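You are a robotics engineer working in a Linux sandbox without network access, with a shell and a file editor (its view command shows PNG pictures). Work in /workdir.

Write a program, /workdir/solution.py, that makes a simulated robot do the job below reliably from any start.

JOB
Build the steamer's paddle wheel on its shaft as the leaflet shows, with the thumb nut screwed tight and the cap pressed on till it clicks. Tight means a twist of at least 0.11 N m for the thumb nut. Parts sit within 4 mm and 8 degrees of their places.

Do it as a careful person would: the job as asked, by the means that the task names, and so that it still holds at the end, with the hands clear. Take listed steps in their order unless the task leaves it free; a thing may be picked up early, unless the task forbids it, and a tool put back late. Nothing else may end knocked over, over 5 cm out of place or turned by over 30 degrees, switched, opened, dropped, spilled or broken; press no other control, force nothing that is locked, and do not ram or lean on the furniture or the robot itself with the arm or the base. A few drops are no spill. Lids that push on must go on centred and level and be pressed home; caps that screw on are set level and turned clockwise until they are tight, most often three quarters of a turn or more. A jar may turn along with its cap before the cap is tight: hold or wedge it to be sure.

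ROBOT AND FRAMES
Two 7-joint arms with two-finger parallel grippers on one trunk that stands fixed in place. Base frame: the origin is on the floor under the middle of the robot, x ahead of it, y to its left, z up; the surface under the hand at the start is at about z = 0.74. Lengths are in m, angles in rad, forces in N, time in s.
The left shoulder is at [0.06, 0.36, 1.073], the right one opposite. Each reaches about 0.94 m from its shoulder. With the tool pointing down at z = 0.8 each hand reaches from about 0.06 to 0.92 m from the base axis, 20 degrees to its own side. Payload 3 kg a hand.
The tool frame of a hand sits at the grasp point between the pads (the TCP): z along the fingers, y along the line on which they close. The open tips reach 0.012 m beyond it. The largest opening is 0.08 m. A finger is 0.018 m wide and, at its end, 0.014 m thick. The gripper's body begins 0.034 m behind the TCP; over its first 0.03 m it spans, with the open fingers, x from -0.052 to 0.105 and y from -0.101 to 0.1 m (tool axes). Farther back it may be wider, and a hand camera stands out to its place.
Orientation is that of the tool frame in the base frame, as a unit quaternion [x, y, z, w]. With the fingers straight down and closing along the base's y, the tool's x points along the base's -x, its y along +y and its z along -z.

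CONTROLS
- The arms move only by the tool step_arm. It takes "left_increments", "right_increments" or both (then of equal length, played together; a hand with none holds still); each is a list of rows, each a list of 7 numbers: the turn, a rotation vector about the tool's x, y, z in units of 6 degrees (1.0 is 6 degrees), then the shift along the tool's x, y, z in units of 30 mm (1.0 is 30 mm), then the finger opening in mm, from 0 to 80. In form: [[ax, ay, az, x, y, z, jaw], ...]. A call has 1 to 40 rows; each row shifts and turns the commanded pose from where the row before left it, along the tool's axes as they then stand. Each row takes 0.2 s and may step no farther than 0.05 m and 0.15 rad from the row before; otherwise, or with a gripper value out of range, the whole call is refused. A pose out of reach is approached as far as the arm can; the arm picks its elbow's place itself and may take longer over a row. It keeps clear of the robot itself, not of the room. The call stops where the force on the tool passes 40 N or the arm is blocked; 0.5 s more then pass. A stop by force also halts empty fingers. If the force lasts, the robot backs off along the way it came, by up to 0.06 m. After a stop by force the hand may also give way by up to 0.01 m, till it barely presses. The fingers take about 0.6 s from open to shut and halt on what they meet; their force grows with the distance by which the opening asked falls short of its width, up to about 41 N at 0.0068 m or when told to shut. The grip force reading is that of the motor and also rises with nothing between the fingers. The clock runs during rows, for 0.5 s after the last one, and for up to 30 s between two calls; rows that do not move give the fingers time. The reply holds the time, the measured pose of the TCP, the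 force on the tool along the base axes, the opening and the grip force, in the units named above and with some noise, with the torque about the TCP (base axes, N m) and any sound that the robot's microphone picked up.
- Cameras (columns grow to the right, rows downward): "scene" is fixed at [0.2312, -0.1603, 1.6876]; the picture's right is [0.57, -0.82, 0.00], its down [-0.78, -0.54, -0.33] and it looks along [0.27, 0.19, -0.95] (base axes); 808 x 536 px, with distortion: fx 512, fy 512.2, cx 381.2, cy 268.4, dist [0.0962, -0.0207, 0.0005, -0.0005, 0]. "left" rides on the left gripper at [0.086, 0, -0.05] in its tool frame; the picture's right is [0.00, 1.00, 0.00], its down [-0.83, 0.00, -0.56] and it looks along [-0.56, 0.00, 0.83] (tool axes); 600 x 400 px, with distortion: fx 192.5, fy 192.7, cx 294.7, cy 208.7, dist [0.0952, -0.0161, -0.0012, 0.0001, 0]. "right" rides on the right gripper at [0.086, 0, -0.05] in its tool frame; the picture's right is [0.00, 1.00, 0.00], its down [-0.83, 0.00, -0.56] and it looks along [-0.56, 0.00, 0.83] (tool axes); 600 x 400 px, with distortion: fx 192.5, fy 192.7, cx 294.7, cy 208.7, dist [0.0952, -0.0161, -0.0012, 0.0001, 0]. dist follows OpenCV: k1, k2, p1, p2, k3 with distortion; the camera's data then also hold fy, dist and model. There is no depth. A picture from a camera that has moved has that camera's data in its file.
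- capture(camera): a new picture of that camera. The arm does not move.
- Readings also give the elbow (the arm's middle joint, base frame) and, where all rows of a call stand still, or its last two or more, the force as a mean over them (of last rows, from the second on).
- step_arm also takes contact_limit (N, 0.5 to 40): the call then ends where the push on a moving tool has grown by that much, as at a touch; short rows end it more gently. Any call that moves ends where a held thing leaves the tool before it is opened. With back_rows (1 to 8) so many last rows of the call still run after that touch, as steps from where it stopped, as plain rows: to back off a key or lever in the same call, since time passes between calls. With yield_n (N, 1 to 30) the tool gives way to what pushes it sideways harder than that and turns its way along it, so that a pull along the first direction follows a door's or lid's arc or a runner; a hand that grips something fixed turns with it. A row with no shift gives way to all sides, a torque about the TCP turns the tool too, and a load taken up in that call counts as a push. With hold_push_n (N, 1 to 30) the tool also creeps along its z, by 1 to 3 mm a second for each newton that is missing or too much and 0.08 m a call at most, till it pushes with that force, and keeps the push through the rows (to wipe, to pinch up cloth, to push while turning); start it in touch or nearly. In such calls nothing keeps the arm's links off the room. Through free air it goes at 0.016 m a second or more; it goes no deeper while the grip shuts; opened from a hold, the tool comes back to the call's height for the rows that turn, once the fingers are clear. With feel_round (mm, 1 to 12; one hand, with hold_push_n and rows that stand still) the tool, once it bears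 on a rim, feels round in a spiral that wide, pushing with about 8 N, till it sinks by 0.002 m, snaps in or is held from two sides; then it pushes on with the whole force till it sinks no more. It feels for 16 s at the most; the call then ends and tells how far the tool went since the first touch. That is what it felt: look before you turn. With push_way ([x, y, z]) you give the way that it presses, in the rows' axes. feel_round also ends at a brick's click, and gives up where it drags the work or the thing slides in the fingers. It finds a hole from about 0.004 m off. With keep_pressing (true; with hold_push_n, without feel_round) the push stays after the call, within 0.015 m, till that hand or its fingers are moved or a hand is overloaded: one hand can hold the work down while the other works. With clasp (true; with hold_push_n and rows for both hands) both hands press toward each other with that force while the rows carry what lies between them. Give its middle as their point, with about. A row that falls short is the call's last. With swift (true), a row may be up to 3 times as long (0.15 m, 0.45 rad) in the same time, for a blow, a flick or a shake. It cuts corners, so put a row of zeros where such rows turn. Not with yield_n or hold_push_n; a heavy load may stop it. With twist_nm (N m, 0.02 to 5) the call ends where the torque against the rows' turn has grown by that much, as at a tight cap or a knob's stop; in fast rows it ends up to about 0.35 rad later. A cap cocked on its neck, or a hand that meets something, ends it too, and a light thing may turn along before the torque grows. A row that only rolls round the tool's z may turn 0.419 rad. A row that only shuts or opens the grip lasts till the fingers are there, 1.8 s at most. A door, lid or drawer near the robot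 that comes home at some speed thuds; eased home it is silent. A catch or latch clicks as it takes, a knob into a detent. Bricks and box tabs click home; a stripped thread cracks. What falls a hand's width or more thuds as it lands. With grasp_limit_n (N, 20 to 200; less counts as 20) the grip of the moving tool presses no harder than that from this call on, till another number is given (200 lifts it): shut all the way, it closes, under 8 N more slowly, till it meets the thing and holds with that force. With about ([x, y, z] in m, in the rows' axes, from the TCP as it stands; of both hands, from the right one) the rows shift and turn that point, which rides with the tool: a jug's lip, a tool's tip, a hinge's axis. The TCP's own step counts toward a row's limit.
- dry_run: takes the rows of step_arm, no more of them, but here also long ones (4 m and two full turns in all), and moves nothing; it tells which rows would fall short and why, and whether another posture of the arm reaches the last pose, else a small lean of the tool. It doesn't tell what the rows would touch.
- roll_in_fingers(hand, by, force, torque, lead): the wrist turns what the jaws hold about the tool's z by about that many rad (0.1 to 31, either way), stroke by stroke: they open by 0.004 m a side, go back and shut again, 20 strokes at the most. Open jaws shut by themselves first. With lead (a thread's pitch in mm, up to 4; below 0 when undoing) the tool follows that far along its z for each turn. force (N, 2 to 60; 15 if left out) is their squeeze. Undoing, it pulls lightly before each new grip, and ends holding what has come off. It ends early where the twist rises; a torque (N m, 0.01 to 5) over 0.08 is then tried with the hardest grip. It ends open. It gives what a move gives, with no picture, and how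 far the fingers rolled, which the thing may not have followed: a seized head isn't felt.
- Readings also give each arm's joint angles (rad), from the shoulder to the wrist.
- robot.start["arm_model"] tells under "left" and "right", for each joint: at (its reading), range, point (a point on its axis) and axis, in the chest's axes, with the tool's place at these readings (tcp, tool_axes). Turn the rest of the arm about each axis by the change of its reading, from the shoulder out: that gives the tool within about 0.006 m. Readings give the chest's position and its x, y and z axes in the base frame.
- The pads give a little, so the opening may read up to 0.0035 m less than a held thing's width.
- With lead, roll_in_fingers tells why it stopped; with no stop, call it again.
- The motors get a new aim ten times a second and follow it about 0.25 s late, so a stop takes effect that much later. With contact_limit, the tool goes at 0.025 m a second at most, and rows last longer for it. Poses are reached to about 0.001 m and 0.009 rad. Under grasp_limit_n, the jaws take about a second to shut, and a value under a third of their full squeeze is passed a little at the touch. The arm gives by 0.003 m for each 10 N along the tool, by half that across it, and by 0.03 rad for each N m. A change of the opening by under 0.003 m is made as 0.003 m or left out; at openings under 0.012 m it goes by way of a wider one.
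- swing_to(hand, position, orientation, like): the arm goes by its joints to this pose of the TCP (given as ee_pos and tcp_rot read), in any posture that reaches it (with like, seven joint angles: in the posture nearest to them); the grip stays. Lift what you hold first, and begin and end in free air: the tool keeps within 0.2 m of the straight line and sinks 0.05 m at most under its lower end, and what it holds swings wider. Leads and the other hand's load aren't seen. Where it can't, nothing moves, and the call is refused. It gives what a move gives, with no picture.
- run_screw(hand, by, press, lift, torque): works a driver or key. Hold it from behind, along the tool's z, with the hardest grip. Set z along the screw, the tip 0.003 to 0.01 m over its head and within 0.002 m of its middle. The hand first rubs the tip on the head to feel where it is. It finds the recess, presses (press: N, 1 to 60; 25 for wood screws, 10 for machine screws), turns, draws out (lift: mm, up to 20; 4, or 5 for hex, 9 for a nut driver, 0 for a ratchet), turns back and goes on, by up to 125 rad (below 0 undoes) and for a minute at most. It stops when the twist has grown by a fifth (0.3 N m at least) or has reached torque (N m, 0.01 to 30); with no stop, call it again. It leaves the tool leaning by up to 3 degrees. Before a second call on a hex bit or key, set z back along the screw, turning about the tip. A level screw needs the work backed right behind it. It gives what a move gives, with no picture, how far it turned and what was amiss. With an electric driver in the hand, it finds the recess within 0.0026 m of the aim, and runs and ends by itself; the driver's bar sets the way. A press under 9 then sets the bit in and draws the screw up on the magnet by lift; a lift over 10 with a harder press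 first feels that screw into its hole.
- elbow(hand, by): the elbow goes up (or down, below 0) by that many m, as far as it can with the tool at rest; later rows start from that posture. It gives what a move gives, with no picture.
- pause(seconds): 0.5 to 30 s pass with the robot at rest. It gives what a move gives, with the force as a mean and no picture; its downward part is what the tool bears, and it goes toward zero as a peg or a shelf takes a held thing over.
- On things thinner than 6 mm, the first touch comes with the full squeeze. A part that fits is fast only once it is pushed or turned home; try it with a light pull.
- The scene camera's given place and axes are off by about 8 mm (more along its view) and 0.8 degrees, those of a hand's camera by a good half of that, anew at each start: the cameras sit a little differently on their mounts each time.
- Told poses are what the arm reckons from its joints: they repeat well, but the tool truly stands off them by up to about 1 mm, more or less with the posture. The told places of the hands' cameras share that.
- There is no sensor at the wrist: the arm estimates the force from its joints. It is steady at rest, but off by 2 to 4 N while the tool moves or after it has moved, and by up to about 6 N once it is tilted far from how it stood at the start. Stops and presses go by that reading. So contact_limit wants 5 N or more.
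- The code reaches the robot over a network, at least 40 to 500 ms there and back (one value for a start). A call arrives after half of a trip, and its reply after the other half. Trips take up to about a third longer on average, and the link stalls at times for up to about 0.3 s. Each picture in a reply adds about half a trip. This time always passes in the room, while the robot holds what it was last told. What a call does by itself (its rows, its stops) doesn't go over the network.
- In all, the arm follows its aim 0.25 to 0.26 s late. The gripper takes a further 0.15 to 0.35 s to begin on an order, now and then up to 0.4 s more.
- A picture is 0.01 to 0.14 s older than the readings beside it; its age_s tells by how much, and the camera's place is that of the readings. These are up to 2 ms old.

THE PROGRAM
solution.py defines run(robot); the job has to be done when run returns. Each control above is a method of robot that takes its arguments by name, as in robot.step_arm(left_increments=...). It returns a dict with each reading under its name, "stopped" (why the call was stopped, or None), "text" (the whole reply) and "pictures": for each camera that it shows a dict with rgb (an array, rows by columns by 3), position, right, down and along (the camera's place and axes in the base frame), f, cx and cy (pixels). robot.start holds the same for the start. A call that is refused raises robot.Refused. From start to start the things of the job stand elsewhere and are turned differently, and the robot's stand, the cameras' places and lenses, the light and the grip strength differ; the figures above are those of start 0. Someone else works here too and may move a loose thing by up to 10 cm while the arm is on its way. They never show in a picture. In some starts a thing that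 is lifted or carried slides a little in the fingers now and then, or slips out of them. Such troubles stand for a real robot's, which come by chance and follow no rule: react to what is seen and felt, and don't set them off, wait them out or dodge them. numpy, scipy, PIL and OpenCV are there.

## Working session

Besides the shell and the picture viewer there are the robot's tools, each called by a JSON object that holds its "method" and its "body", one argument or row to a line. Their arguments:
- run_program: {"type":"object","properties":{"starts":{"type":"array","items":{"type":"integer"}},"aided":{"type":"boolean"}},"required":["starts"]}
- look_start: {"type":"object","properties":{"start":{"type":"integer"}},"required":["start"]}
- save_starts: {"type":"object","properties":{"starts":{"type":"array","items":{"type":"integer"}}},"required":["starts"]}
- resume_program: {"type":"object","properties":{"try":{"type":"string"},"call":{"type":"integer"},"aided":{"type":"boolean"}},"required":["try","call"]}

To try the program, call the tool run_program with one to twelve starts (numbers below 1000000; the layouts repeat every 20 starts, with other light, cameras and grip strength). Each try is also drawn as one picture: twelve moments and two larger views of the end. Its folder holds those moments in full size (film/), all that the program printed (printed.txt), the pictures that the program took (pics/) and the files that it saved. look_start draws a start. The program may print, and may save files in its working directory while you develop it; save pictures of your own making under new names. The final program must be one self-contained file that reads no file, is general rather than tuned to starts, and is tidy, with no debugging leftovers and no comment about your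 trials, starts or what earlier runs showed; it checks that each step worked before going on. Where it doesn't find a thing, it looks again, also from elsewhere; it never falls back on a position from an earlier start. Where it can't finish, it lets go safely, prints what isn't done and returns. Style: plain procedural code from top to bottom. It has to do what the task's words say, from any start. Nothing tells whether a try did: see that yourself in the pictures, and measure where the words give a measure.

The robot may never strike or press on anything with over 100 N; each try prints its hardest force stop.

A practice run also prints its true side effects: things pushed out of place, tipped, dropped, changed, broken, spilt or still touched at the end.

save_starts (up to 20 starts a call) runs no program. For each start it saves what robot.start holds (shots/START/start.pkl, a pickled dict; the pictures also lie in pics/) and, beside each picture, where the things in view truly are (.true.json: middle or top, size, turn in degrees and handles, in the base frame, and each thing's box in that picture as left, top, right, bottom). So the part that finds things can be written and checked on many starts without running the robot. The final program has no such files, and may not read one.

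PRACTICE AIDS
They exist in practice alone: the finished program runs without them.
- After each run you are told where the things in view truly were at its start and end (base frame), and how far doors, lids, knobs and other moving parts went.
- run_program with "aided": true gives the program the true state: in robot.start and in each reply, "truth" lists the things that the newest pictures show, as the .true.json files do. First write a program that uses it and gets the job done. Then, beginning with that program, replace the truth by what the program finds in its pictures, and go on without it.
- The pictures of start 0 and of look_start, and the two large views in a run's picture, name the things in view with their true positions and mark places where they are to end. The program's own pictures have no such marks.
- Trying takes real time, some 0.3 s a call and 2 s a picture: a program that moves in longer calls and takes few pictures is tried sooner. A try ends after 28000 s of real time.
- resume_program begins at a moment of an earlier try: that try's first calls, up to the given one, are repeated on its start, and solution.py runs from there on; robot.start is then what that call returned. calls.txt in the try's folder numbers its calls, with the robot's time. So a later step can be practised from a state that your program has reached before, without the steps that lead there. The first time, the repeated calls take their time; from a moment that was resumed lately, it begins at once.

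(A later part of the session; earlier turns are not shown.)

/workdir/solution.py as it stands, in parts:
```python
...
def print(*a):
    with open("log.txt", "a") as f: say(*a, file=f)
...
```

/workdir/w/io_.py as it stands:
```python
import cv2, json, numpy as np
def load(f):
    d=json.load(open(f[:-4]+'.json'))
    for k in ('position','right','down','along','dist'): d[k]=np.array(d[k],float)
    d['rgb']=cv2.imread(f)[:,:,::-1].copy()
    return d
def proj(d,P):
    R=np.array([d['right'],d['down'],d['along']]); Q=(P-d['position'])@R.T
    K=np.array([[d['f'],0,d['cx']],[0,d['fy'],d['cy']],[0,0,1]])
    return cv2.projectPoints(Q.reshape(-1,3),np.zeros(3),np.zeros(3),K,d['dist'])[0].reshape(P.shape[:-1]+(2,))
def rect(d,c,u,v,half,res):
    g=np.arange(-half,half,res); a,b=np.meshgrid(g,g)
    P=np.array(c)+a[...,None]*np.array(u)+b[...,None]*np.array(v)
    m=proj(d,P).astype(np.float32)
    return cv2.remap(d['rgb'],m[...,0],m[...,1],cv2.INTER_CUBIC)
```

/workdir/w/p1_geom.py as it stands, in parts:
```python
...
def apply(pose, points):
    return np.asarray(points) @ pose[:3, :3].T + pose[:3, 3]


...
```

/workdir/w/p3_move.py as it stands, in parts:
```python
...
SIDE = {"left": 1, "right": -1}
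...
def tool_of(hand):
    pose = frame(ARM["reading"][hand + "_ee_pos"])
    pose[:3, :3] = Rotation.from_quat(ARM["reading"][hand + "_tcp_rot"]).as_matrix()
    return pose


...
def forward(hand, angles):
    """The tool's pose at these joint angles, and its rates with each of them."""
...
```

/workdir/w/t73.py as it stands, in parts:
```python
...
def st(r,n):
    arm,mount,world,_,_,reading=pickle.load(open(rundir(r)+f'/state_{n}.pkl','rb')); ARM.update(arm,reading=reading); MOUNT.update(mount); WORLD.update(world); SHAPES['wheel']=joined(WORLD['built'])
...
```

```bash
cd /workdir/w; cat p5_find.py p6_lost.py; sed -n 292,308p p7_job.py
```

```text
# ---------------------------------------------------------------- finding the things

# For each kind of part: heights and radius of the discs that it fills (mm), and its colour against the wood's
# as logarithms of the brightness, of red over green and of blue over green, each with its spread.
LOOKS = {"wheel": ((12,), 45, (-0.4, -0.15, 0.33), (0.45, 0.15, 0.2)),
         "rim": ((4,), 67, (-0.9, 0.9, 0.2), (0.6, 0.4, 0.25)),
         "sleeve": ((6, 22, 38), 11, (-2, 0.2, 0.2), (0.6, 0.3, 0.3)),
         "paddle": ((), 0, (-0.7, 0.42, -0.3), (0.9, 0.2, 0.25)),
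         "pulley": ((11,), 22, (0.4, -0.17, 0.37), (0.35, 0.12, 0.15)),
         "nut": ((11,), 13, (-0.2, 0.17, -0.85), (0.7, 0.2, 0.33)),
         "collar": ((8,), 11, (0.4, -0.14, 0.32), (0.35, 0.12, 0.15)),
         "cap": ((8,), 8, (-1.6, 0.15, 0.2), (0.7, 0.25, 0.25))}
ANGULAR = ("wheel", "rim", "paddle", "pulley")


def level_grid(x, y):
    return np.dstack(np.meshgrid(x, y, indexing="ij"))


def plan_view(views, grid, z):
    """The views' colours on a level grid; NaN where a view does not show it."""
    points = np.dstack([grid, np.full(grid.shape[:2], z)])
    colours = []
    for view in views:
        uv = pixels(view, points)
        shown = (uv > 2).all(2) & (uv + 3 < view["rgb"].shape[1::-1]).all(2)
        colours.append(np.where(shown[..., None], np.maximum(sample(view["smooth"], uv), 0) + 2, np.nan))
    return np.array(colours)


def wood_of(views):
    """The board's colour in each view."""
    board = WORLD["board"]["pose"]
    on_board = level_grid(span(0.14, 0.01), span(0.3, 0.01)) @ board[:2, :2].T + board[:2, 3]
    return np.nanmedian(plan_view(views, on_board, BOARD_Z), (1, 2), keepdims=True)


def tone(colours, wood):
    """Colours against the wood's, in the terms of LOOKS."""
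    red, green, blue = np.moveaxis(np.log(colours / wood), -1, 0)
    return np.stack([green, red - green, blue - green], -1)


def likeness(tones, colour, spread):
    return np.exp(-0.5 * (((tones - colour) / spread) ** 2).sum(-1))


def mean_shown(layers):
    return np.nansum(layers, 0) / np.maximum(np.isfinite(layers).sum(0), 1)


def best_place(image, grid, yaws, pattern):
    """The pose on a plan view at which a pattern, a function of its own coordinates, agrees best with it."""
    step, guesses = grid[1, 0, 0] - grid[0, 0, 0], []
    for yaw in yaws:
        own = level_grid(span(0.3, step), span(0.4, step)) @ frame(yaw=yaw)[:2, :2]
        score = cv2.filter2D(image, -1, pattern(own), borderType=cv2.BORDER_CONSTANT)
        guesses.append((score.max(), *grid.reshape(-1, 2)[score.argmax()], yaw))
    _, x, y, yaw = max(guesses)
    return frame((x, y, BOARD_Z), yaw)


def find_board(views):
    """The wooden board: the oblong that is warmer in colour than the table round it."""
    def framed_oblong(own):
        outside = (np.abs(own) - [0.15, 0.31]).max(2)
        return np.sign(-outside) * (outside < 0.04)

    grid = level_grid(np.arange(0.25, 0.95, 0.004), np.arange(-0.55, 0.6, 0.004))
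    colours = plan_view(views, grid, BOARD_Z)
    warmth = np.log(colours[..., :2].mean(3) / colours[..., 2])
    wood = np.nansum(np.sign(warmth - np.nanpercentile(warmth, 25, axis=(1, 2), keepdims=True) - 0.25), 0)
    board = item("board", best_place(wood, grid, span(24, 1.5) * DEG, framed_oblong), (5, 5, 0.3, 0, 0, 2))
    fit(views, [board], reaches=(14, 10, 6), mount=(4, 0.5))
    MOUNT.clear()
    return board


def find_leaflet(views):
    """The leaflet's foot: the long straight edge behind the board where the table's grey turns to white."""
    board = WORLD["board"]["pose"]
    grid = level_grid(np.arange(0.03, 0.4, 0.002), span(0.42, 0.002)) + board[:2, 3]
    light = mean_shown(np.maximum(tone(plan_view(views, grid, BOARD_Z - 6 * MM), wood_of(views))[..., 0], -0.6))
    light[(grid - board[:2, 3]) @ board[:2, 0] < 0.155] = np.median(light)
    return best_place(light, grid, yaw_of(board) + span(16, 0.5) * DEG,
                      lambda own: np.sign(own[..., 0]) * (np.abs(own) < [0.008, 0.21]).all(2))


def view_from(hand, target, distance, yaw, lean):
    """A view of the target from the reachable place that is nearest to the one asked for."""
    points, inward = obstacles(), unit((ARM[hand]["point"][0] - target) * (1, 1, 0))
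    for short in (0, 0.06, 0.12, 0.18):
        poses = [(viewpoint(target + short * inward, distance, yaw + turn, lean), turn) for turn in span(180, 15) * DEG]
        costs = [effort(hand, pose, 80, points) + 3 * abs(turn) for pose, turn in poses]
        if np.isfinite(min(costs)):
            break
    travel(hand, poses[np.argmin(costs)][0], jaw=80)
    return look(hand)


def tour(turn=0):
    """Views of the whole board from each empty hand, each from a side turned by so many degrees from the usual."""
    views = []
    for hand in ("right", "left"):
        if not ARM[hand]["load"]:
            take_turn(hand)
            for x, y, yaw, lean in ((0.04, 0.17, 0, -22), (0, 0.05, 70, -5), (-0.02, 0.17, 150, -15)):
                target = apply(WORLD["board"]["pose"], (x, y * SIDE[hand], 0))
                views.append(view_from(hand, target, 0.29, -(yaw + turn) * SIDE[hand] * DEG, lean * DEG))
    return views


def calibrate(views, board):
    """Finds how each camera sits on its hand, from the open fingertips and from the board with its racked paddles."""
    for hand in HANDS:
        pads, MOUNT[hand] = item("pads", frame(), hand=hand), np.eye(4)
        search([view for view in views if view["hand"] == hand], pads, span(15, 1), span(12, 1), span(18, 1))
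        MOUNT[hand] = inv(pads["pose"] @ EYE) @ EYE
    note("seed", [sm(EYE @ MOUNT[h] @ inv(EYE))[:3] for h in HANDS])  #DEV
    board["kind"] = "board"
    fit(views, [board], reaches=(14, 10, 6, 4), mount=(0.3, 0.5), slack=(0.4, 0.03))
    board["kind"], pads = "kit", item("pads", frame(), (0,) * 6, "each")
    for reaches in ((5, 4, 3), (2, 2, 1.5)):
        board["pose"][2, 3] = BOARD_Z
        fit(views, [board, pads], reaches=reaches, mount=(2, 0.5), slack=(0.5, 0.05))
    note("calibrated", r1([board["match"], pads["match"]], 100))  #DEV
    return board["match"] > 0.6 and pads["match"] > 0.8


def standing(thing, hand):
    """Readies for a fit a thing that stands upright on the board, whose height each arm reckons a little differently."""
    thing["pose"][2, 3] = ARM[hand]["ground"]
    return loosen(thing, 2, 2, 0.4, 0, 0, 2 * (thing["kind"] in ANGULAR))


def loose_things():
    return [thing for thing in WORLD["things"] if thing["kind"] in LOOKS and not thing["hand"]]


def likely_spots(thing, views):
    """The places on the board that have the thing's colour and size and are not taken by another, best first."""
    heights, radius, colour, spread = LOOKS[thing["kind"]]
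    if thing["kind"] == "wheel" and built("rim"):
        heights, radius, colour, spread = (built("rim")[-1][2, 3] / MM + 4,), *LOOKS["rim"][1:]
    step, board = 1.5 * MM, WORLD["board"]["pose"]
    grid = level_grid(span(0.3, step), span(0.42, step)) + board[:2, 3]
    away = np.linalg.norm(level_grid(*[span((radius + 7) * MM, step)] * 2), axis=2) / MM
    disc, ring = away < radius - 1, (away > radius + 1.5) & (away < radius + 7)
    plans = [tone(plan_view(views, grid, BOARD_Z + height * MM), wood_of(views)) for height in heights]
    like = np.mean([mean_shown(likeness(plan, colour, spread)) for plan in plans], 0)
    score = cv2.filter2D(like, -1, disc / disc.sum() - ring / ring.sum())
    score[(np.abs((grid - board[:2, 3]) @ board[:2, :2]) > [0.17, 0.33]).any(2)] = 0
    for other in loose_things():
        if other is not thing:
            score[np.linalg.norm(grid - other["pose"][:2, 3], axis=2)
                  < 0.8 * (LOOKS[thing["kind"]][1] + LOOKS[other["kind"]][1]) * MM] = 0
    spots = []
    while score.max() > 0.08 and len(spots) < 3:
        spots.append((score.max(), grid.reshape(-1, 2)[score.argmax()]))
        score[np.linalg.norm(grid - spots[-1][1], axis=2) < 1.5 * radius * MM] = 0
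    return spots


def settle(thing, views, blocks):
    """Finds the exact place and turn of a thing that stands near its pose. Tells whether the views bear it out."""
    kind, hand = thing["kind"], views[-1]["hand"]
    spoked = kind == "rim" or (kind == "wheel" and built("rim"))
    search(views, standing(thing, hand), span(5, 1), span(5, 1), yaw=span(21, 3) if spoked else (0,), blocks=blocks)
    fit(views, [standing(thing, hand)], blocks, reaches=(3, 2))
    if kind == "rim" or (kind in ANGULAR and not spoked):
        search(views, thing, yaw=(0, 45) if spoked else np.arange(0, 90, 7.5), blocks=blocks, within=7.5)
    fit(views, [standing(thing, hand)], blocks, reaches=(2, 1.5))
    standing(thing, hand)
    return thing["match"] > 0.55


def locate(thing, views):
    """Puts the thing where the views show its like standing. Tells whether they show one."""
    best, last_seen = 0, [(0.05, thing["pose"][:2, 3])] if thing["pose"][2, 3] else []
    for like, spot in likely_spots(thing, views) + last_seen:
        part = item(thing["kind"], frame((*spot, BOARD_Z), yaw_of(thing["pose"])))
        if settle(part, views, others(thing)) and like * part["match"] > best:
            best, thing["pose"] = like * part["match"], part["pose"]
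    return best > 0


def locate_all(things, views=()):
    """Finds where these things stand, looking again from other sides for any that are not seen. Returns the views."""
    for _ in range(4):
        if not views:
            WORLD["tours"] += 1
            views = tour(wrap(50 * WORLD["tours"], 130))
        things = [thing for thing in things if not locate(thing, views)]
        if not things:
            return views
        views = ()
    raise Unfinished(f"the {things[0]['kind']} is nowhere to be seen")


def survey():
    """Looks the board over with both hands, and finds how their cameras sit and where the leaflet stands."""
    views = []
    for hand in sorted(HANDS, key=lambda h: SIDE[h] * tool_of(h)[1, 3]):
        travel(hand, viewpoint((0.62, 0.03 + 0.25 * SIDE[hand], BOARD_Z), 0.4, 0, -22 * DEG))
        views.append(look(hand))
    board = WORLD["board"] = find_board(views)
    WORLD["leaflet"] = board["pose"] @ frame((0.15, 0, 0))
    for turn in (0, 35, -35):
        views += tour(turn)
        if calibrate(views, board):
            break
    else:
        raise Unfinished("the board and the fingertips are not seen clearly")
    WORLD["leaflet"] = find_leaflet(views)
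    WORLD["things"] = [dict(item(kind, board["pose"] @ place), place=place) for kind, place in FITTINGS]
    return views


def sight_rack(views, paddle):
    """Places a racked paddle by the racks and all the paddles in them, as one seen edge on tells too little."""
    fittings = [thing for thing in WORLD["things"] if "place" in thing and not thing["hand"]]
    SHAPES["kit"] = joined([("board", frame())] + [(thing["kind"], thing["place"]) for thing in fittings])
    kit = item("kit", WORLD["board"]["pose"], (1.5, 1.5, 1, 0, 0, 0.3))
    fit(views, [kit], others(*fittings))
    paddle["pose"] = kit["pose"] @ paddle["place"]
    fit(views, [loosen(paddle, 0, 0.3, 0, 0, 0, 0)], others(paddle), reaches=(2, 1.5))
    return paddle["match"] > 0.55


def sight(views, thing, held=(), reach=4, turn=6):
    """Finds a thing anew in close views, along with what the hand holds. Tells whether it is there."""
    hand, blocks = views[-1]["hand"], others(thing)
    if "place" in thing:
        return sight_rack(views, thing)
    if thing["fallen"]:
        other = other_hand(hand)
        blocks += hand_blocks({"tool": tool_of(other), "gap": gap_of(other)})
        fit(views, [loosen(thing, *[1.5] * 3, *[2 * bool(reach)] * 3)], blocks, slack=(0.3, 0.03))
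        return thing["match"] > (0.45 if reach else 0.3)
    if reach:
        in_hand = [(SHAPES[part["kind"]], placed(part, views[-1])) for part in held]
        search(views[-1:], standing(thing, hand), span(reach, 1), span(reach, 1),
               yaw=span(turn * (thing["kind"] in ANGULAR), 1.5), blocks=blocks + in_hand)
    fit(views, [standing(thing, hand), *held], blocks, reaches=(4, 2.5, 1.5, 1.5) if reach else (2, 1.5))
    found = thing["match"] > (0.42 if not reach or (thing["kind"] == "wheel" and not built("rim")) else 0.58)
    if found and thing["kind"] in ("rim", "wheel"):
        ARM[hand]["ground"] = np.clip(thing["pose"][2, 3], BOARD_Z - 2 * MM, BOARD_Z + 2 * MM)
    standing(thing, hand)
    return found


# ---------------------------------------------------------------- finding a part that has fallen

RANDOM = np.random.default_rng(0)
TWO_ENDED = ("paddle", "sleeve", "pulley", "collar")
# For each round of the random search: how many poses are kept, how far they are varied (mm), and the blur (pixels).
ROUNDS = 2 * [(500, 6, 3)] + 2 * [(250, 5, 2.5)] + 2 * [(120, 4, 2)] + 2 * [(60, 3, 1.5)] + 2 * [(30, 2, 1)]
ROUNDS += [(12, 1, 0.8)]


def middle_of(kind):
    return np.array([0, 0, SHAPES[kind]["point"][:, 2].max() / 2])


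def flipped(kind):
    """The pose that turns a part end for end."""
    return twist([*(2 * middle_of(kind)), np.pi, 0, 0])


def cloud(thing):
    return apply(thing["pose"], SHAPES[thing["kind"]]["point"])


def clues(view, kind, known):
    """For each pixel its likeness to the kind, its slope products and that likeness's slopes, known things left out."""
    like = likeness(tone(view["smooth"] + 2, wood_of([view])[0]), *LOOKS[kind][2:])
    for thing in known:
        local = apply(inv(camera_of(view)), cloud(thing))
        if thing["kind"] == kind and (local[:, 2] > 0.02).all():
            outline = cv2.convexHull(project(view, local).round().astype(np.int32))
            like = np.minimum(like, cv2.erode(cv2.fillConvexPoly(np.ones_like(like), outline, 0.2), np.ones((3, 3))))
    fresh = np.ones(like.shape)
    fresh[tuple(visible_edges(view, known, apart=0)["uv"].round().astype(int).T[::-1])] = 0
    edges = np.dstack([slope_products(view), *slopes(like)]) * cv2.erode(fresh, np.ones((3, 3)))[..., None]
    return np.dstack([like, edges]).astype(np.float32)


def clues_at(view, image, local):
    """The clues at points in the camera's frame, and their worth: more from near, none beyond the picture."""
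    uv = (project(view, local) + 0.5).astype(int)
    inside = np.clip(uv, 0, np.array(image.shape[1::-1]) - 1)
    return image[inside[:, 1], inside[:, 0]].T, (uv == inside).all(1) / np.linalg.norm(local, axis=1) ** 3


def agreement(views, images, blur, kind, middles, turns):
    """How well the clues bear out a part at each of many poses, given by its middle and its rotation matrix."""
    model, scores, total = SHAPES[kind], 0, 500
    count = int((60 if len(turns) > 1 else 480) / (1 - 0.9 * model["smooth"].mean()))
    some = np.searchsorted(np.cumsum(model["span"]), (np.arange(count) + 0.5) / count * model["span"].sum())
    point, along, n1, n2 = (model[key][some] for key in ("point", "along", "n1", "n2"))
    point, sense = point - middle_of(kind), np.sign((np.cross(n1, n2) * along).sum(1))
    for view, image in zip(views, images):
        back = inv(camera_of(view))
        axes, origins = back[:3, :3] @ turns, apply(back, middles)
        eye = -np.einsum("nij,ni->nj", axes, origins)
        face1, face2 = (eye @ n.T > (point * n).sum(1) for n in (n1, n2))
        pose, edge = np.nonzero(np.where(model["smooth"][some], face1 != face2, face1 | face2))
        local = (point @ axes.transpose(0, 2, 1))[pose, edge] + origins[pose]
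        run = (along @ axes.transpose(0, 2, 1))[pose, edge]
        dx, dy = unit(run[:, :2] * local[:, 2:] - local[:, :2] * run[:, 2:]).T
        inward = (face1 * sense - face2 * sense)[pose, edge]
        (like, xx, xy, yy, like_x, like_y), worth = clues_at(view, image, local)
        value = 0.15 * like + edge_score(xx, xy, yy, -dy, dx) * (0.5 + like)
        value += 3 * (1 + blur) * inward * (like_x * dy - like_y * dx)
        worth *= np.linalg.norm(np.cross(unit(local), run), axis=1) * np.where(inward, 1, 0.2)
        scores = scores + np.bincount(pose, value * worth, len(turns))
        total = total + np.bincount(pose, worth, len(turns))
    return scores / total


def hunt(kind, views, spots):
    """The likeliest pose of a part that may lie in any way with its middle at one of the spots.

    Random poses are tried, mostly where the views show its colour. The best, with some that stand, lie and are
    upside down always among them, are varied again and again, and at last fitted.
    """
    known = [thing for thing in WORLD["things"] if not thing["hand"]] + [item("board", WORLD["board"]["pose"])]
    sharp = [clues(view, kind, known) for view in views]
    points = SHAPES[kind]["point"] - middle_of(kind)
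    size, odds, total, region = np.linalg.norm(points, axis=1).max(), 0, 1e-9, cKDTree(spots)
    for view, image in zip(views, sharp):
        edgy = cv2.blur(image[..., 0], (3, 3)) * np.minimum(np.sqrt(image[..., 1] + image[..., 3]) / 8, 1)
        edgy = cv2.GaussianBlur(edgy, (0, 0), 1 + size / 0.005)
        value, worth = clues_at(view, edgy, apply(inv(camera_of(view)), spots))
        odds, total = odds + np.log(value + 0.02) * worth, total + worth
    odds = np.exp(4 * odds / total) * (total > 1) + 1e-12
    middles = spots[RANDOM.choice(len(spots), 50000, p=odds / odds.sum()), None]
    turns = Rotation.random(len(middles), RANDOM).as_matrix()[:, None]
    for count, step, blur in ROUNDS:
        images = [cv2.GaussianBlur(image, (0, 0), blur) for image in sharp]
        middles[..., 2] = np.maximum(middles[..., 2], BOARD_Z - 3 * MM - (turns[..., 2, :] @ points[::23].T).min(2))
        scores = agreement(views, images, blur, kind, middles.reshape(-1, 3), turns.reshape(-1, 3, 3))
        scores = np.where(region.query(middles)[0] < 0.008, scores.reshape(len(turns), -1), -1)
        stance = np.round(turns[:, 0, 2, 2])
        favoured = np.zeros(len(turns))
        for own in (-1, 0, 1):
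            favoured[np.argsort(9 * (stance != own) - scores.max(1))[:count // 6]] = 9
        best = np.argsort(-favoured - scores.max(1))[:count]
        best = best, scores.argmax(1)[best]
        change = RANDOM.normal(size=(count, 8000 // count, 6)) * RANDOM.random((count, 8000 // count, 1)) * step * MM
        change[:, 0] = 0
        turned = Rotation.from_rotvec(change[..., 3:].reshape(-1, 3) * 2 / size).as_matrix().reshape(count, -1, 3, 3)
        middles, turns = middles[best][:, None] + change[..., :3], turned @ turns[best][:, None]
    parts = []
    for middle, turn in zip(middles[:, 0], turns[:, 0]):
        pose = frame(middle - turn @ middle_of(kind))
        pose[:3, :3] = turn
        parts.append(item(kind, pose, (3, 3, 3, 10, 10, 10)))
    for part in parts:
        fit([dict(view) for view in views], [part], others(), reaches=(4, 2.5, 1.5), slack=(0.4, 0.04))
        part["middle"] = apply(part["pose"], middle_of(kind))
        part["score"] = agreement(views, images, blur, kind, part["middle"][None], part["pose"][None, :3, :3])[0]
    DEV["parts"] = parts  #DEV
    return max(parts, key=lambda part: part["score"] * part["match"])


def everywhere():
    """Spots on the board, round it and all over the wheel."""
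    low = lattice(np.arange(-0.16, 0.2, 0.004), span(0.38, 0.004), np.arange(-0.002, 0.05, 0.004))
    high = lattice(span(0.072, 0.004), span(0.072, 0.004), np.arange(0.05, 0.15, 0.004))
    return np.vstack([apply(WORLD["board"]["pose"], low), apply(WORLD["wheel"]["pose"], high)])


def track_down(thing, views):
    """Finds a part anew, however it lies: each guess from the views is tried in close views from three sides."""
    kind = thing["kind"]
    guesses = [np.r_[spot, BOARD_Z + 0.01] for _, spot in likely_spots(thing, views)] if kind != "paddle" else []
    for attempt in range(10):
        guess = guesses.pop(0) if guesses else hunt(kind, views, everywhere())["middle"]
        hand = HANDS[int(guess[1] < 0)]
        take_turn(hand)
        yaws = (np.array([-110, 0, 110]) + wrap(40 * attempt, 110)) * DEG
        close = [view_from(hand, guess, 0.15 + middle_of(kind)[2], yaw, -15 * DEG) for yaw in yaws]
        part = hunt(kind, close, guess + lattice(*[span(0.028, 0.004)] * 3))
        note("hunted", kind, r1(guess, 1000), r1(part["middle"], 1000), r1(tilt_of(part["pose"]) / DEG), r1([part["score"], part["match"]], 100), near_truth(part)); keep_hunt(kind, guess, close)  #DEV
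        if part["match"] > 0.7 - 0.015 * attempt and part["score"] > 0.48:
            break
        views = views + close
    else:
        raise Unfinished(f"the {kind} is nowhere to be seen")
    pose = part["pose"] @ (flipped(kind) if kind in TWO_ENDED and part["pose"][2, 2] < 0 else np.eye(4))
    if kind not in ("rim", "paddle"):
        pose = pose @ frame(yaw=np.arctan2(pose[2, 1], pose[2, 0]))
        if abs(pose[2, 2]) < 0.4 and abs(part["middle"][2] - BOARD_Z - (GRIP[kind][1] / 2 + 1) * MM) < 4 * MM:
            pose = pose @ twist([*middle_of(kind), 0, -np.arcsin(pose[2, 2]), 0]) @ frame(-middle_of(kind))
    upright = item(kind, frame(pose[:3, 3], yaw_of(pose)))
    stands = (kind != "paddle" and tilt_of(pose) < 12 * DEG and abs(pose[2, 3] - BOARD_Z) < 3.5 * MM
              and settle(upright, close, others()))
    thing.update(pose=upright["pose"] if stands else pose, fallen=not stands)


def unmoved(thing, views):
    """Whether the views still show the thing where it was."""
    trial = loosen(dict(thing), 0.7, 0.7, 0.7, 0, 0, 0.5)
    fit(views, [trial], others(thing), reaches=(2, 1.5), slack=(0.5, 0.05))
    return trial["match"] > 0.6

def aim_at_wheel(part, views):
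    """Adds a view of the wheel and the held part, and corrects the places of both; the part may have slid down."""
    if not holding(part):
        raise Setback(f"the {part['kind']} has left the fingers")
    views.append(look(part["hand"]))
    slide, turn = slip_of(part, views) if len(views) > 1 else (0, 0)
    slid = abs(slide) > 1.4 or turn != 0
    part["pose"] = part["grip"] @ frame((0, 0, slid * slide * MM), turn * DEG)
    if slid: note("slide", slide, turn, len(views))  #DEV
    if part["kind"] == "paddle" and (slid or part["fallen"]):
        loosen(part, 1.5, 0.2, 1, 0.3, 1.5, 1)
    else:
        loosen(part, 0.2, 0.2, 0.2 + slid, 0.3, 0.15 + slid, 1 * (part["kind"] in ANGULAR))
    if not sight(views[-2:], WORLD["wheel"], [part], reach=4 * (len(views) == 1)):
        raise Setback("the stand is not where it was")
```

```bash
cd /workdir/w; cat mk.py dev.py m10.py m11.py ed.py lg.sh t73.py; ./lg.sh 031_start414 | tail -40
```

```text
"""mk.py main.py [state.pkl] -> solution.py"""
import sys,glob,base64,zlib
s=''.join(open(f).read() for f in sorted(glob.glob('/workdir/w/p[0-9]_*.py')))
if len(sys.argv)>1:
    s+=open('/workdir/w/dev.py').read()
    if len(sys.argv)>2: s+='STATE=%r\n'%base64.b64encode(zlib.compress(open(sys.argv[2],'rb').read())).decode()
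    s+=open(sys.argv[1]).read()
else:
    s=''.join(l for l in s.splitlines(True) if not l.rstrip().endswith('#DEV'))
compile(s,'solution.py','exec'); open('/workdir/solution.py','w').write(s); print(len(s.split('\n')),'lines')


# ======================= DEV HARNESS
import pickle, time, base64, zlib, sys
np.set_printoptions(suppress=True, linewidth=220)
DEV = {"n": 0, "truth": {}, "views": [], "loud": 1}
NAMES = {'wheel shaft stand': 'stand', 'wheel rim': 'rim', 'spacer sleeve': 'sleeve', 'paddle board': 'paddle',
         'belt pulley': 'pulley', 'thrust collar': 'collar', 'thumb nut': 'nut', 'shaft cap': 'cap'}
say = print
def print(*a):
    with open("log.txt", "a") as f: say(*a, file=f)
def sm(T): return np.round(untwist(T) / np.repeat([MM, DEG], 3), 1)
def r1(v, k=1): return np.round(np.array(v) * k, 1)
class Spy:
    def __init__(s, robot): s.r = robot; s.start = robot.start; s.Refused = robot.Refused
    def __getattr__(s, name):
        def f(**kw):
            DEV["n"] += 1; t = time.time()
            r = getattr(s.r, name)(**kw)
            DEV["last"] = r.get("truth") or DEV.get("last")
            hand = kw.get("hand") or kw.get("camera") or [k for k in kw if k.endswith("increments")][0].split("_")[0]
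            if name != "capture":
                known = ("time_s", "left_", "right_", "chest", "left joints allow", "right joints allow")
                extra = [l for l in r["text"].split("\n") if l.strip() and not l.strip().startswith(known) and l.strip() != r["stopped"]]
                opts = {k: v for k, v in kw.items() if not k.endswith("increments") and k not in ("hand", "position", "orientation", "like")}
                if opts or extra or r["stopped"] or DEV["loud"] > 1:
                    print(f"#{DEV['n']} t{r['time_s']:.0f} {name} {hand[0]} {opts} p{r1(r[hand + '_ee_pos'], 1000)} F{r1(r[hand + '_contact_force'])} Tz{r[hand + '_ft_torque'][2]:.2f} gap{r[hand + '_finger_gap'] * 1000:.1f} gf{r[hand + '_gripper_force']:.0f}", (r["stopped"] or "")[:75], *extra)
            return r
        return f
_look, _fit = look, fit
def look(hand):
    v = _look(hand); v["n"] = DEV["n"]
    DEV["views"].append({k: v[k] for k in ("n", "hand", "told", "tool", "gap")})
    pickle.dump(DEV["views"], open("views.pkl", "wb"))
    audit(v)
    return v
def fit(views, things, blocks=(), **kw):
    before = [t["pose"].copy() for t in things]
    _fit(views, things, blocks, **kw)
    if not DEV["loud"] or sys._getframe(1).f_code.co_name == "hunt": return
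    DEV.setdefault("fits", []).append({"views": [(v["n"], v["slack"], v["bias"]) for v in views], "before": before, "things": [dict(t) for t in things], "built": list(WORLD.get("built", [])), "mount": dict(MOUNT), "kw": kw,
        "blocks": [([k for k in SHAPES if SHAPES[k] is b][0], p) for b, p in blocks]})
    pickle.dump(DEV["fits"], open("fits.pkl", "wb"))
    if DEV["loud"] > 0.5: print(f" fit{len(DEV['fits']) - 1}", [v["n"] for v in views][-3:], *[f"| {t['kind']} {'in ' + str(sm(t['pose'] @ twist([0,0,0,0,np.pi,0]))) if t['hand'] else str(r1(t['pose'][:3, 3], 1000)) + f' y{yaw_of(t['pose']) / DEG:.1f}'} d{sm(inv(b) @ t['pose'])} m{t['match']:.2f} n{t['seen']:.0f}" for t, b in list(zip(things, before))[:3]])
def save(name):
    arm = {k: v for k, v in ARM.items() if k not in ("robot", "reading")}
    pickle.dump((arm, MOUNT, WORLD, DEV["n"], DEV["views"], {k: v for k, v in ARM["reading"].items() if k != "pictures"}), open(f"state_{name}.pkl", "wb"))
    print(f"== saved {name} at call {DEV['n']} t{ARM['reading']['time_s']:.0f}")
def restore(robot):
    arm, mount, world, DEV["n"], DEV["views"], reading = pickle.loads(zlib.decompress(base64.b64decode(STATE)))
    ARM.update(arm, robot=Spy(robot), reading=reading); MOUNT.update(mount); WORLD.update(world)
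    SHAPES["wheel"] = joined(WORLD["built"])
def note(*a): print(" ", *a)
def truth(kind):
    return [(r1(t["centre"], 1000).tolist(), t["yaw"], t["tilt"]) for t in DEV["last"] or [] if NAMES.get(t["name"]) == kind]
def part_of(kind): return [p for p in WORLD["things"] if p["kind"] == kind][0]
MID = {"wheel": 78.5, "rim": 9, "sleeve": 24, "paddle": 36, "pulley": 6, "collar": 5, "nut": 7, "cap": 7.5}
def audit(v):
    if not WORLD.get("wheel") or not DEV.get("last"): return
    mine = [(t["kind"], (tool_of(t["hand"]) if t["hand"] else np.eye(4)) @ t["pose"], bool(t["hand"])) for t in WORLD["things"] if t["kind"] in MID]
    mine += [(k, WORLD["wheel"]["pose"] @ s, False) for k, s in WORLD["built"][1:]]
    for t in DEV["last"]:
        k = NAMES.get(t["name"], "").replace("stand", "wheel")
        own = [(np.array(t["centre"]) - apply(p, (0, 0, MID[k] * MM)), h) for kk, p, h in mine if kk == k]
        if not own: continue
        d, h = min(own, key=lambda o: np.linalg.norm(o[0]))
        key = (k, tuple(np.round(np.array(t["centre"]) / 0.006)))
        if (np.linalg.norm(d[:3 if h else 2]) > (2.8 if h else 5) * MM or t["tilt"] > (1 if h else 2)) and key not in DEV.setdefault("told", set()):
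            DEV["told"].add(key); print(f"  TRUTH #{DEV['n']} {k}{' held' * h} at {r1(t['centre'], 1000)} off {r1(d, 1000)} tilt {t['tilt']}")
def twist_now(hand): return r1([ARM["robot"].r.pause(seconds=1)[hand + "_ft_torque"][2] for _ in "ab"], 100) + 0 * DEV.update(n=DEV["n"] + 2).__sizeof__()
def near_truth(part):
    own = [t for t in DEV.get("last") or [] if NAMES.get(t["name"]) == part["kind"]]
    if not own: return "no truth"
    t = min(own, key=lambda t: np.linalg.norm(t["centre"] - part["middle"])); return f"truth off {r1(t['centre'] - part['middle'], 1000)} tilt {t['tilt']}"
def keep_hunt(kind, guess, close):
    DEV.setdefault("hunts", []).append(pickle.dumps((kind, guess, [v["n"] for v in close], WORLD, MOUNT, DEV.get("last")))); pickle.dump(DEV["hunts"], open("hunts.pkl", "wb"))
def drop_at(hand, goal, share):
    """carry toward the goal and open the fingers on the way"""
    start = ARM[hand]["aim"]; top = raised(start, max(0, FREE_Z + hanging(hand, start) - start[2, 3]))
    part = ARM[hand]["load"]
    if share < 0: glide(hand, raised(top, share * 0.12), pace=0.045)
    else:
        glide(hand, top, pace=0.045); glide(hand, frame((goal - top[:3, 3]) * (share, share, 0)) @ top)
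    at = tool_of(hand) @ part["pose"]
    glide(hand, jaw=GRIP[part["kind"]][1] + 6, rest=2)
    part.update(pose=at, hand=None); ARM[hand]["load"] = None
    return at

_run, _build_in, _lower = run, build_in, lower
def build_in(part, seat):
    _build_in(part, seat); save(f"{len(WORLD['built']) - 1}")
def run(robot):
    DEV['loud']=0.4
    try:
        _run(Spy(robot))
    except Exception:
        import traceback; say(traceback.format_exc()[-300:])
    save('end'); say('left', steps_left(), f"t{ARM['reading']['time_s']:.0f}")

def twist_test(robot):
    h='right'
    def go(deg,n,jaw,**kw):
        r=robot.step_arm(right_increments=[[0,0,deg/6/n,0,0,0,jaw]]*n,**kw)
        q=Rotation.from_quat(r['right_tcp_rot']).as_matrix()
        print(deg,jaw,kw,'yaw',r1(np.arctan2(q[1,0],q[0,0])/DEG),'z',r1(r['right_ee_pos'][2],1000),'Tz',r['right_ft_torque'][2],'F',r['right_contact_force'][2],'gap',r['right_finger_gap'],(r['stopped'] or '')[:60],[t['yaw'] for t in r.get('truth') or [] if t['name'] in('wheel shaft stand','thumb nut')],[l for l in r['text'].split('\n') if 'sound' in l or 'crack' in l])
        return q
    def tr(): r=robot.capture(camera=h); print('   truth',[(t['name'][-5:],t['yaw']) for t in r['truth'] if t['name'] in('wheel shaft stand','thumb nut')])
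    tr()
    for lim in (0.03,0.05,0.08,0.12):
        go(10,10,40,twist_nm=lim); go(-10,4,40)
    go(-30,6,40); go(0,1,0); tr()
    for lim in (0.05,0.08,0.11,0.14,0.17,0.2,0.25,0.3):
        go(8,16,0,twist_nm=lim); tr()
def run(robot):
    if robot.start['time_s']>800: return twist_test(robot)
    restore(robot); DEV['loud']=0.4
    part=min([t for t in WORLD['things'] if t['kind']=='rim'],key=lambda t:-t['pose'][2,3]); part['fallen']=True
    try:
        for i in range(4):
            if len(steps_left())==5: persist(fit_next); save(f'r{i}')
    except Exception:
        import traceback; say(traceback.format_exc()[-400:])
    say(steps_left())
def sub(f,a,b,n=1):
    s=open(f).read(); assert s.count(a)>=1,(f,a); assert n==0 or s.count(a)==n,(f,a,s.count(a)); open(f,'w').write(s.replace(a,b))
def fn(f,name,new):
    """replace a top-level function"""
    import re
    s=open(f).read(); m=re.search(r'^def %s\(.*?(?=^(def |class |# ---|[A-Z_]+ = )|\Z)'%name,s,re.S|re.M); assert m,name
    tail='\n\n\n' if m.end()<len(s) else '\n'
    open(f,'w').write(s[:m.start()]+(new.strip('\n')+tail if new else '')+s[m.end():])
#!/bin/bash
# condensed log
grep -v "^#[0-9]* t[0-9]* step_arm . {'contact_limit': [0-9]*} .*gf[0-9]* $" /workdir/runs/$1/log.txt | cut -c1-${2:-170}
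from off import *
def st(r,n):
    arm,mount,world,_,_,reading=pickle.load(open(rundir(r)+f'/state_{n}.pkl','rb')); ARM.update(arm,reading=reading); MOUNT.update(mount); WORLD.update(world); SHAPES['wheel']=joined(WORLD['built'])
if __name__=='__main__':
    st('031_start414','sb403'); R=ARM['reading']
    for h in HANDS: print(h,R[h+'_joint angles'],R[h+'_elbow'],R[h+'_ee_pos'],r1(apply(tool_of(h),(0,0,-.2)),1000))
    p=forward('right',np.array([1.1,0.8,0,1.4,-1,.8,-1.4]))[0]; print(r1(p[:3,3],1000),r1(apply(p,(0,0,-.2)),1000)); print(r1(ARM['right']['point'],1000), ARM['right']['range'])
Setback: it found no way there; nothing moved.
== saved sb387 at call 387 t704
  set down collar -79.7 -45.0 -9.4
  refused [ 0.9  0.4  0.   1.6 -0.7  1.  -1.8] [ 1.1  0.8  0.   1.4 -1.   0.8 -1.4] 2
  refused [ 1.   0.5  0.   1.5 -0.8  1.  -1.7] [ 1.1  0.8  0.   1.4 -1.   0.8 -1.4] 1
  refused [ 1.   0.5  0.   1.5 -0.8  1.  -1.7] [ 1.1  0.6  0.   1.4 -0.8  1.  -1.6] 0
Setback: it found no way there; nothing moved.
== saved sb391 at call 391 t707
  set down collar -79.7 -45.0 -9.4
  refused [ 1.   0.5  0.   1.5 -0.8  1.  -1.7] [ 1.1  0.8  0.   1.4 -1.   0.8 -1.4] 2
  refused [ 1.   0.5  0.   1.5 -0.8  1.  -1.7] [ 1.1  0.6  0.   1.4 -0.8  1.  -1.6] 1
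  refused [ 1.   0.5  0.   1.5 -0.8  1.  -1.7] [ 1.   0.6  0.   1.5 -0.8  1.  -1.7] 0
Setback: it found no way there; nothing moved.
== saved sb394 at call 394 t707
  set down collar -79.7 -45.0 -9.4
  refused [ 1.   0.5  0.   1.5 -0.8  1.  -1.7] [ 1.1  0.8  0.   1.4 -1.   0.8 -1.4] 2
  refused [ 1.   0.5  0.   1.5 -0.8  1.  -1.7] [ 1.1  0.6  0.   1.4 -0.8  1.  -1.6] 1
  refused [ 1.   0.5  0.   1.5 -0.8  1.  -1.7] [ 1.   0.6  0.   1.5 -0.8  1.  -1.7] 0
Setback: it found no way there; nothing moved.
== saved sb397 at call 397 t707
  set down collar -79.7 -45.0 -9.4
  refused [ 1.   0.5  0.   1.5 -0.8  1.  -1.7] [ 1.1  0.8  0.   1.4 -1.   0.8 -1.4] 2
  refused [ 1.   0.5  0.   1.5 -0.8  1.  -1.7] [ 1.1  0.6  0.   1.4 -0.8  1.  -1.6] 1
  refused [ 1.   0.5  0.   1.5 -0.8  1.  -1.7] [ 1.   0.6  0.   1.5 -0.8  1.  -1.7] 0
Setback: it found no way there; nothing moved.
== saved sb400 at call 400 t707
  set down collar -79.7 -45.0 -9.4
  refused [ 1.   0.5  0.   1.5 -0.8  1.  -1.7] [ 1.1  0.8  0.   1.4 -1.   0.8 -1.4] 2
  refused [ 1.   0.5  0.   1.5 -0.8  1.  -1.7] [ 1.1  0.6  0.   1.4 -0.8  1.  -1.6] 1
  refused [ 1.   0.5  0.   1.5 -0.8  1.  -1.7] [ 1.   0.6  0.   1.5 -0.8  1.  -1.7] 0
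Setback: it found no way there; nothing moved.
== saved sb403 at call 403 t707
Stopped: one setback followed another.
  set down collar -79.7 -45.0 -9.4
  refused [ 1.   0.5  0.   1.5 -0.8  1.  -1.7] [ 1.1  0.8  0.   1.4 -1.   0.8 -1.4] 2
  refused [ 1.   0.5  0.   1.5 -0.8  1.  -1.7] [ 1.1  0.6  0.   1.4 -0.8  1.  -1.6] 1
  refused [ 1.   0.5  0.   1.5 -0.8  1.  -1.7] [ 1.   0.6  0.   1.5 -0.8  1.  -1.7] 0
The right hand is not clear: it found no way there; nothing moved.
Not fitted: collar, nut, cap.
== saved end at call 407 t716
```

```bash
cd /workdir/w; ./lg.sh 031_start422 | grep -n -B8 -A22 "cannot reach" | head -70; cat off.py | head -40
cat > t74.py <<'E'
from t73 import *
import glob
st('031_start414','sb403')
for a in ([1.0,0.5,0,1.5,-.8,1,-1.7],[1.0,0.6,0,1.5,-.8,1,-1.7],[1.1,0.8,0,1.4,-1,.8,-1.4]):
    p=forward('right',np.array(a))[0]; print([round(np.linalg.norm(apply(p,(0,0,-d))[:2]-(0.36,0.42)),3) for d in (0,.1,.2,.3)])
p=tool_of('right'); print([round(np.linalg.norm(apply(p,(0,0,-d))[:2]-(0.36,0.42)),3) for d in (0,.1,.2,.3)])
for f in sorted(glob.glob('../runs/03[01]*/views.pkl')):
    vs=pickle.load(open(f,'rb'))[2:]
    print(f[8:20],[round(min(np.linalg.norm(apply(v['tool'],(0,0,-d))[:2]-(0.36,-0.42*SIDE[v['hand']])) for v in vs),3) for d in (0,.1,.2,.3)])
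E
python3 t74.py
```

```text
28-  on wheel [-0.4  0.2  0.4 -0.1 -0.4 -0.4] 94.9
29-== saved 7 at call 179 t293
30-  grasp paddle right 0.6 False 5 [ 429.9 -220.6  814.9   13.2  -14.6   83.2]
31-  lowered paddle 27.2 of 26.8 nudge 0.0 0
32-  on wheel [-0.4 -0.1  0.3 -0.1  0.1  0.1] 90.3
33-== saved 8 at call 201 t328
34-  grasp paddle right 2.1 False 5 [ 362.7 -285.9  814.9   13.2  -14.6   83.2]
35-  move wheel right [0. 0. 0.] -90.0
36:Setback: the right hand cannot reach [ 0.363 -0.286  0.943].
37-== saved sb214 at call 214 t348
38-  lost ['paddle']
39-  TRUTH #239 paddle at [ 363. -286.  787.] off [ -7.2 -71.7   0.3] tilt 0
40-  hunted paddle [ 362.5 -285.9  787.8] [ 363.3 -286.   788.4] 0.5 [86.2 87.4] truth off [-0.3 -0.  -1.4] tilt 0
41-  grasp paddle left 2.4 False 5 [ 370.2 -214.3  814.9  -15.1  -13.6  -95.2]
42-  lowered paddle 26.8 of 26.8 nudge 0.0 0
43-  on wheel [-0.2  0.2 -0.1  0.2  0.2  0.6] 98.5
44-== saved 9 at call 271 t465
45-  grasp paddle left 13.2 False 5 [ 363.4 -285.7  816.6  -15.6  -13.8  -95.6]
46-  lowered paddle 26.5 of 26.8 nudge 0.0 0
47-  on wheel [ 0.1 -0.2 -0.1 -0.2 -0.2  0.7] 99.6
48-== saved 10 at call 293 t500
49-  grasp rim left 0.1 False 25 [568.9 177.  769.   -0.    0.  -63.6]
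50-  lean 0.0 30.4
51-  lean 0.0 28.4
52-  lean 0.0 28.7
53-  lean 0.0 28.5
54-  lean 0.0 31.0
55-  lean 0.0 29.8
56-  lean 0.0 32.1
57-  lean 0.0 33.3
58-  lowered rim 103.2 of 105.0 nudge 0.0 0
"""offline access to a run"""
import sys,os,glob,pickle,time,json; sys.path.insert(0,'/workdir/w')
for _f in sorted(glob.glob('/workdir/w/p[0-9]_*.py')): exec(open(_f).read())
from io_ import load
DEV={}
def note(*a): pass
def keep_hunt(*a): pass
def near_truth(*a): pass
def r1(v, k=1): return np.round(np.array(v) * k, 1)
_s=open('/workdir/w/vis.py').read(); exec(_s[_s.index('def draw('):])
def rundir(r): return glob.glob(f'/workdir/runs/{int(r):03d}_*')[0] if not str(r).count('_') else f'/workdir/runs/{r}'
def views_of(r):
    d=rundir(r); out={}
    F=sorted([f for f in glob.glob(d+'/pics/*.png') if '/000_' not in f and 'scene' not in f],key=lambda f:int(os.path.basename(f).split('_')[0]))
    for m,f in list(zip(pickle.load(open(d+'/views.pkl','rb'))[::-1],F[::-1]))[::-1]:
        assert m['hand'] in f
        v=make_view(m['hand'],load(f),m['tool'],m['gap']); v['cam']=v['told']; v['told']=m['told']; v['file']=f"      {m['n']}{m['hand'][0]}.png"; v['path']=f; v['n']=m['n']; out[m['n']]=v
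    return out
def redo(r,k,V=None):
    V=V or views_of(r); f=pickle.load(open(rundir(r)+'/fits.pkl','rb'))[k]
    MOUNT.clear(); MOUNT.update(f['mount'])
    if f['built']: SHAPES['wheel']=joined(f['built'])
    vs=[dict(V[n],slack=s,bias=b) for n,s,b in f['views']]
    return vs,f['things'],[(SHAPES[k],p) for k,p in f['blocks']],f
def mounts(): return [sm(EYE@MOUNT[h]@inv(EYE)) for h in HANDS if h in MOUNT]
NAMES = {'wheel shaft stand': 'stand', 'wheel rim': 'rim', 'spacer sleeve': 'sleeve', 'paddle board': 'paddle',
         'belt pulley': 'pulley', 'thrust collar': 'collar', 'thumb nut': 'nut', 'shaft cap': 'cap'}
def true_things(start):
    out=[]
    for f in sorted(glob.glob(f'/workdir/shots/{start%20}/pics/*.true.json')):
        for t in json.load(open(f))['things']:
            k=NAMES.get(t['name'])
            if k and not any(np.linalg.norm(o['pose'][:2,3]-t['centre'][:2])<0.004 for o in out):
                out.append(item(k,frame((*t['centre'][:2],t['foot_top_z'][0]),t['yaw']*DEG)))
    return out
def probe_views(d):
    out=[]
    for f in sorted(glob.glob(f'/workdir/runs/{d}/pics/*.png')):
        if '/000_' in f: continue
        hand=f.split('_')[-1][:-4]; v=make_view(hand,load(f)); v['tool']=v['told']@inv(EYE); v['file']=f; out.append(v)
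[np.float64(0.271), np.float64(0.225), np.float64(0.189), np.float64(0.172)]
[np.float64(0.273), np.float64(0.223), np.float64(0.182), np.float64(0.155)]
[np.float64(0.167), np.float64(0.128), np.float64(0.122), np.float64(0.15)]
[np.float64(0.25), np.float64(0.206), np.float64(0.174), np.float64(0.162)]
031_start412 [np.float64(0.181), np.float64(0.181), np.float64(0.181), np.float64(0.182)]
031_start413 [np.float64(0.278), np.float64(0.278), np.float64(0.278), np.float64(0.278)]
031_start414 [np.float64(0.343), np.float64(0.324), np.float64(0.291), np.float64(0.258)]
031_start415 [np.float64(0.396), np.float64(0.367), np.float64(0.338), np.float64(0.31)]
031_start416 [np.float64(0.409), np.float64(0.384), np.float64(0.353), np.float64(0.321)]
031_start417 [np.float64(0.432), np.float64(0.432), np.float64(0.432), np.float64(0.432)]
031_start418 [np.float64(0.297), np.float64(0.297), np.float64(0.298), np.float64(0.298)]
031_start419 [np.float64(0.359), np.float64(0.334), np.float64(0.309), np.float64(0.276)]
031_start420 [np.float64(0.199), np.float64(0.199), np.float64(0.199), np.float64(0.198)]
031_start422 [np.float64(0.134), np.float64(0.165), np.float64(0.196), np.float64(0.227)]
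031_start424 [np.float64(0.302), np.float64(0.302), np.float64(0.302), np.float64(0.302)]
031_start425 [np.float64(0.213), np.float64(0.213), np.float64(0.213), np.float64(0.213)]
```

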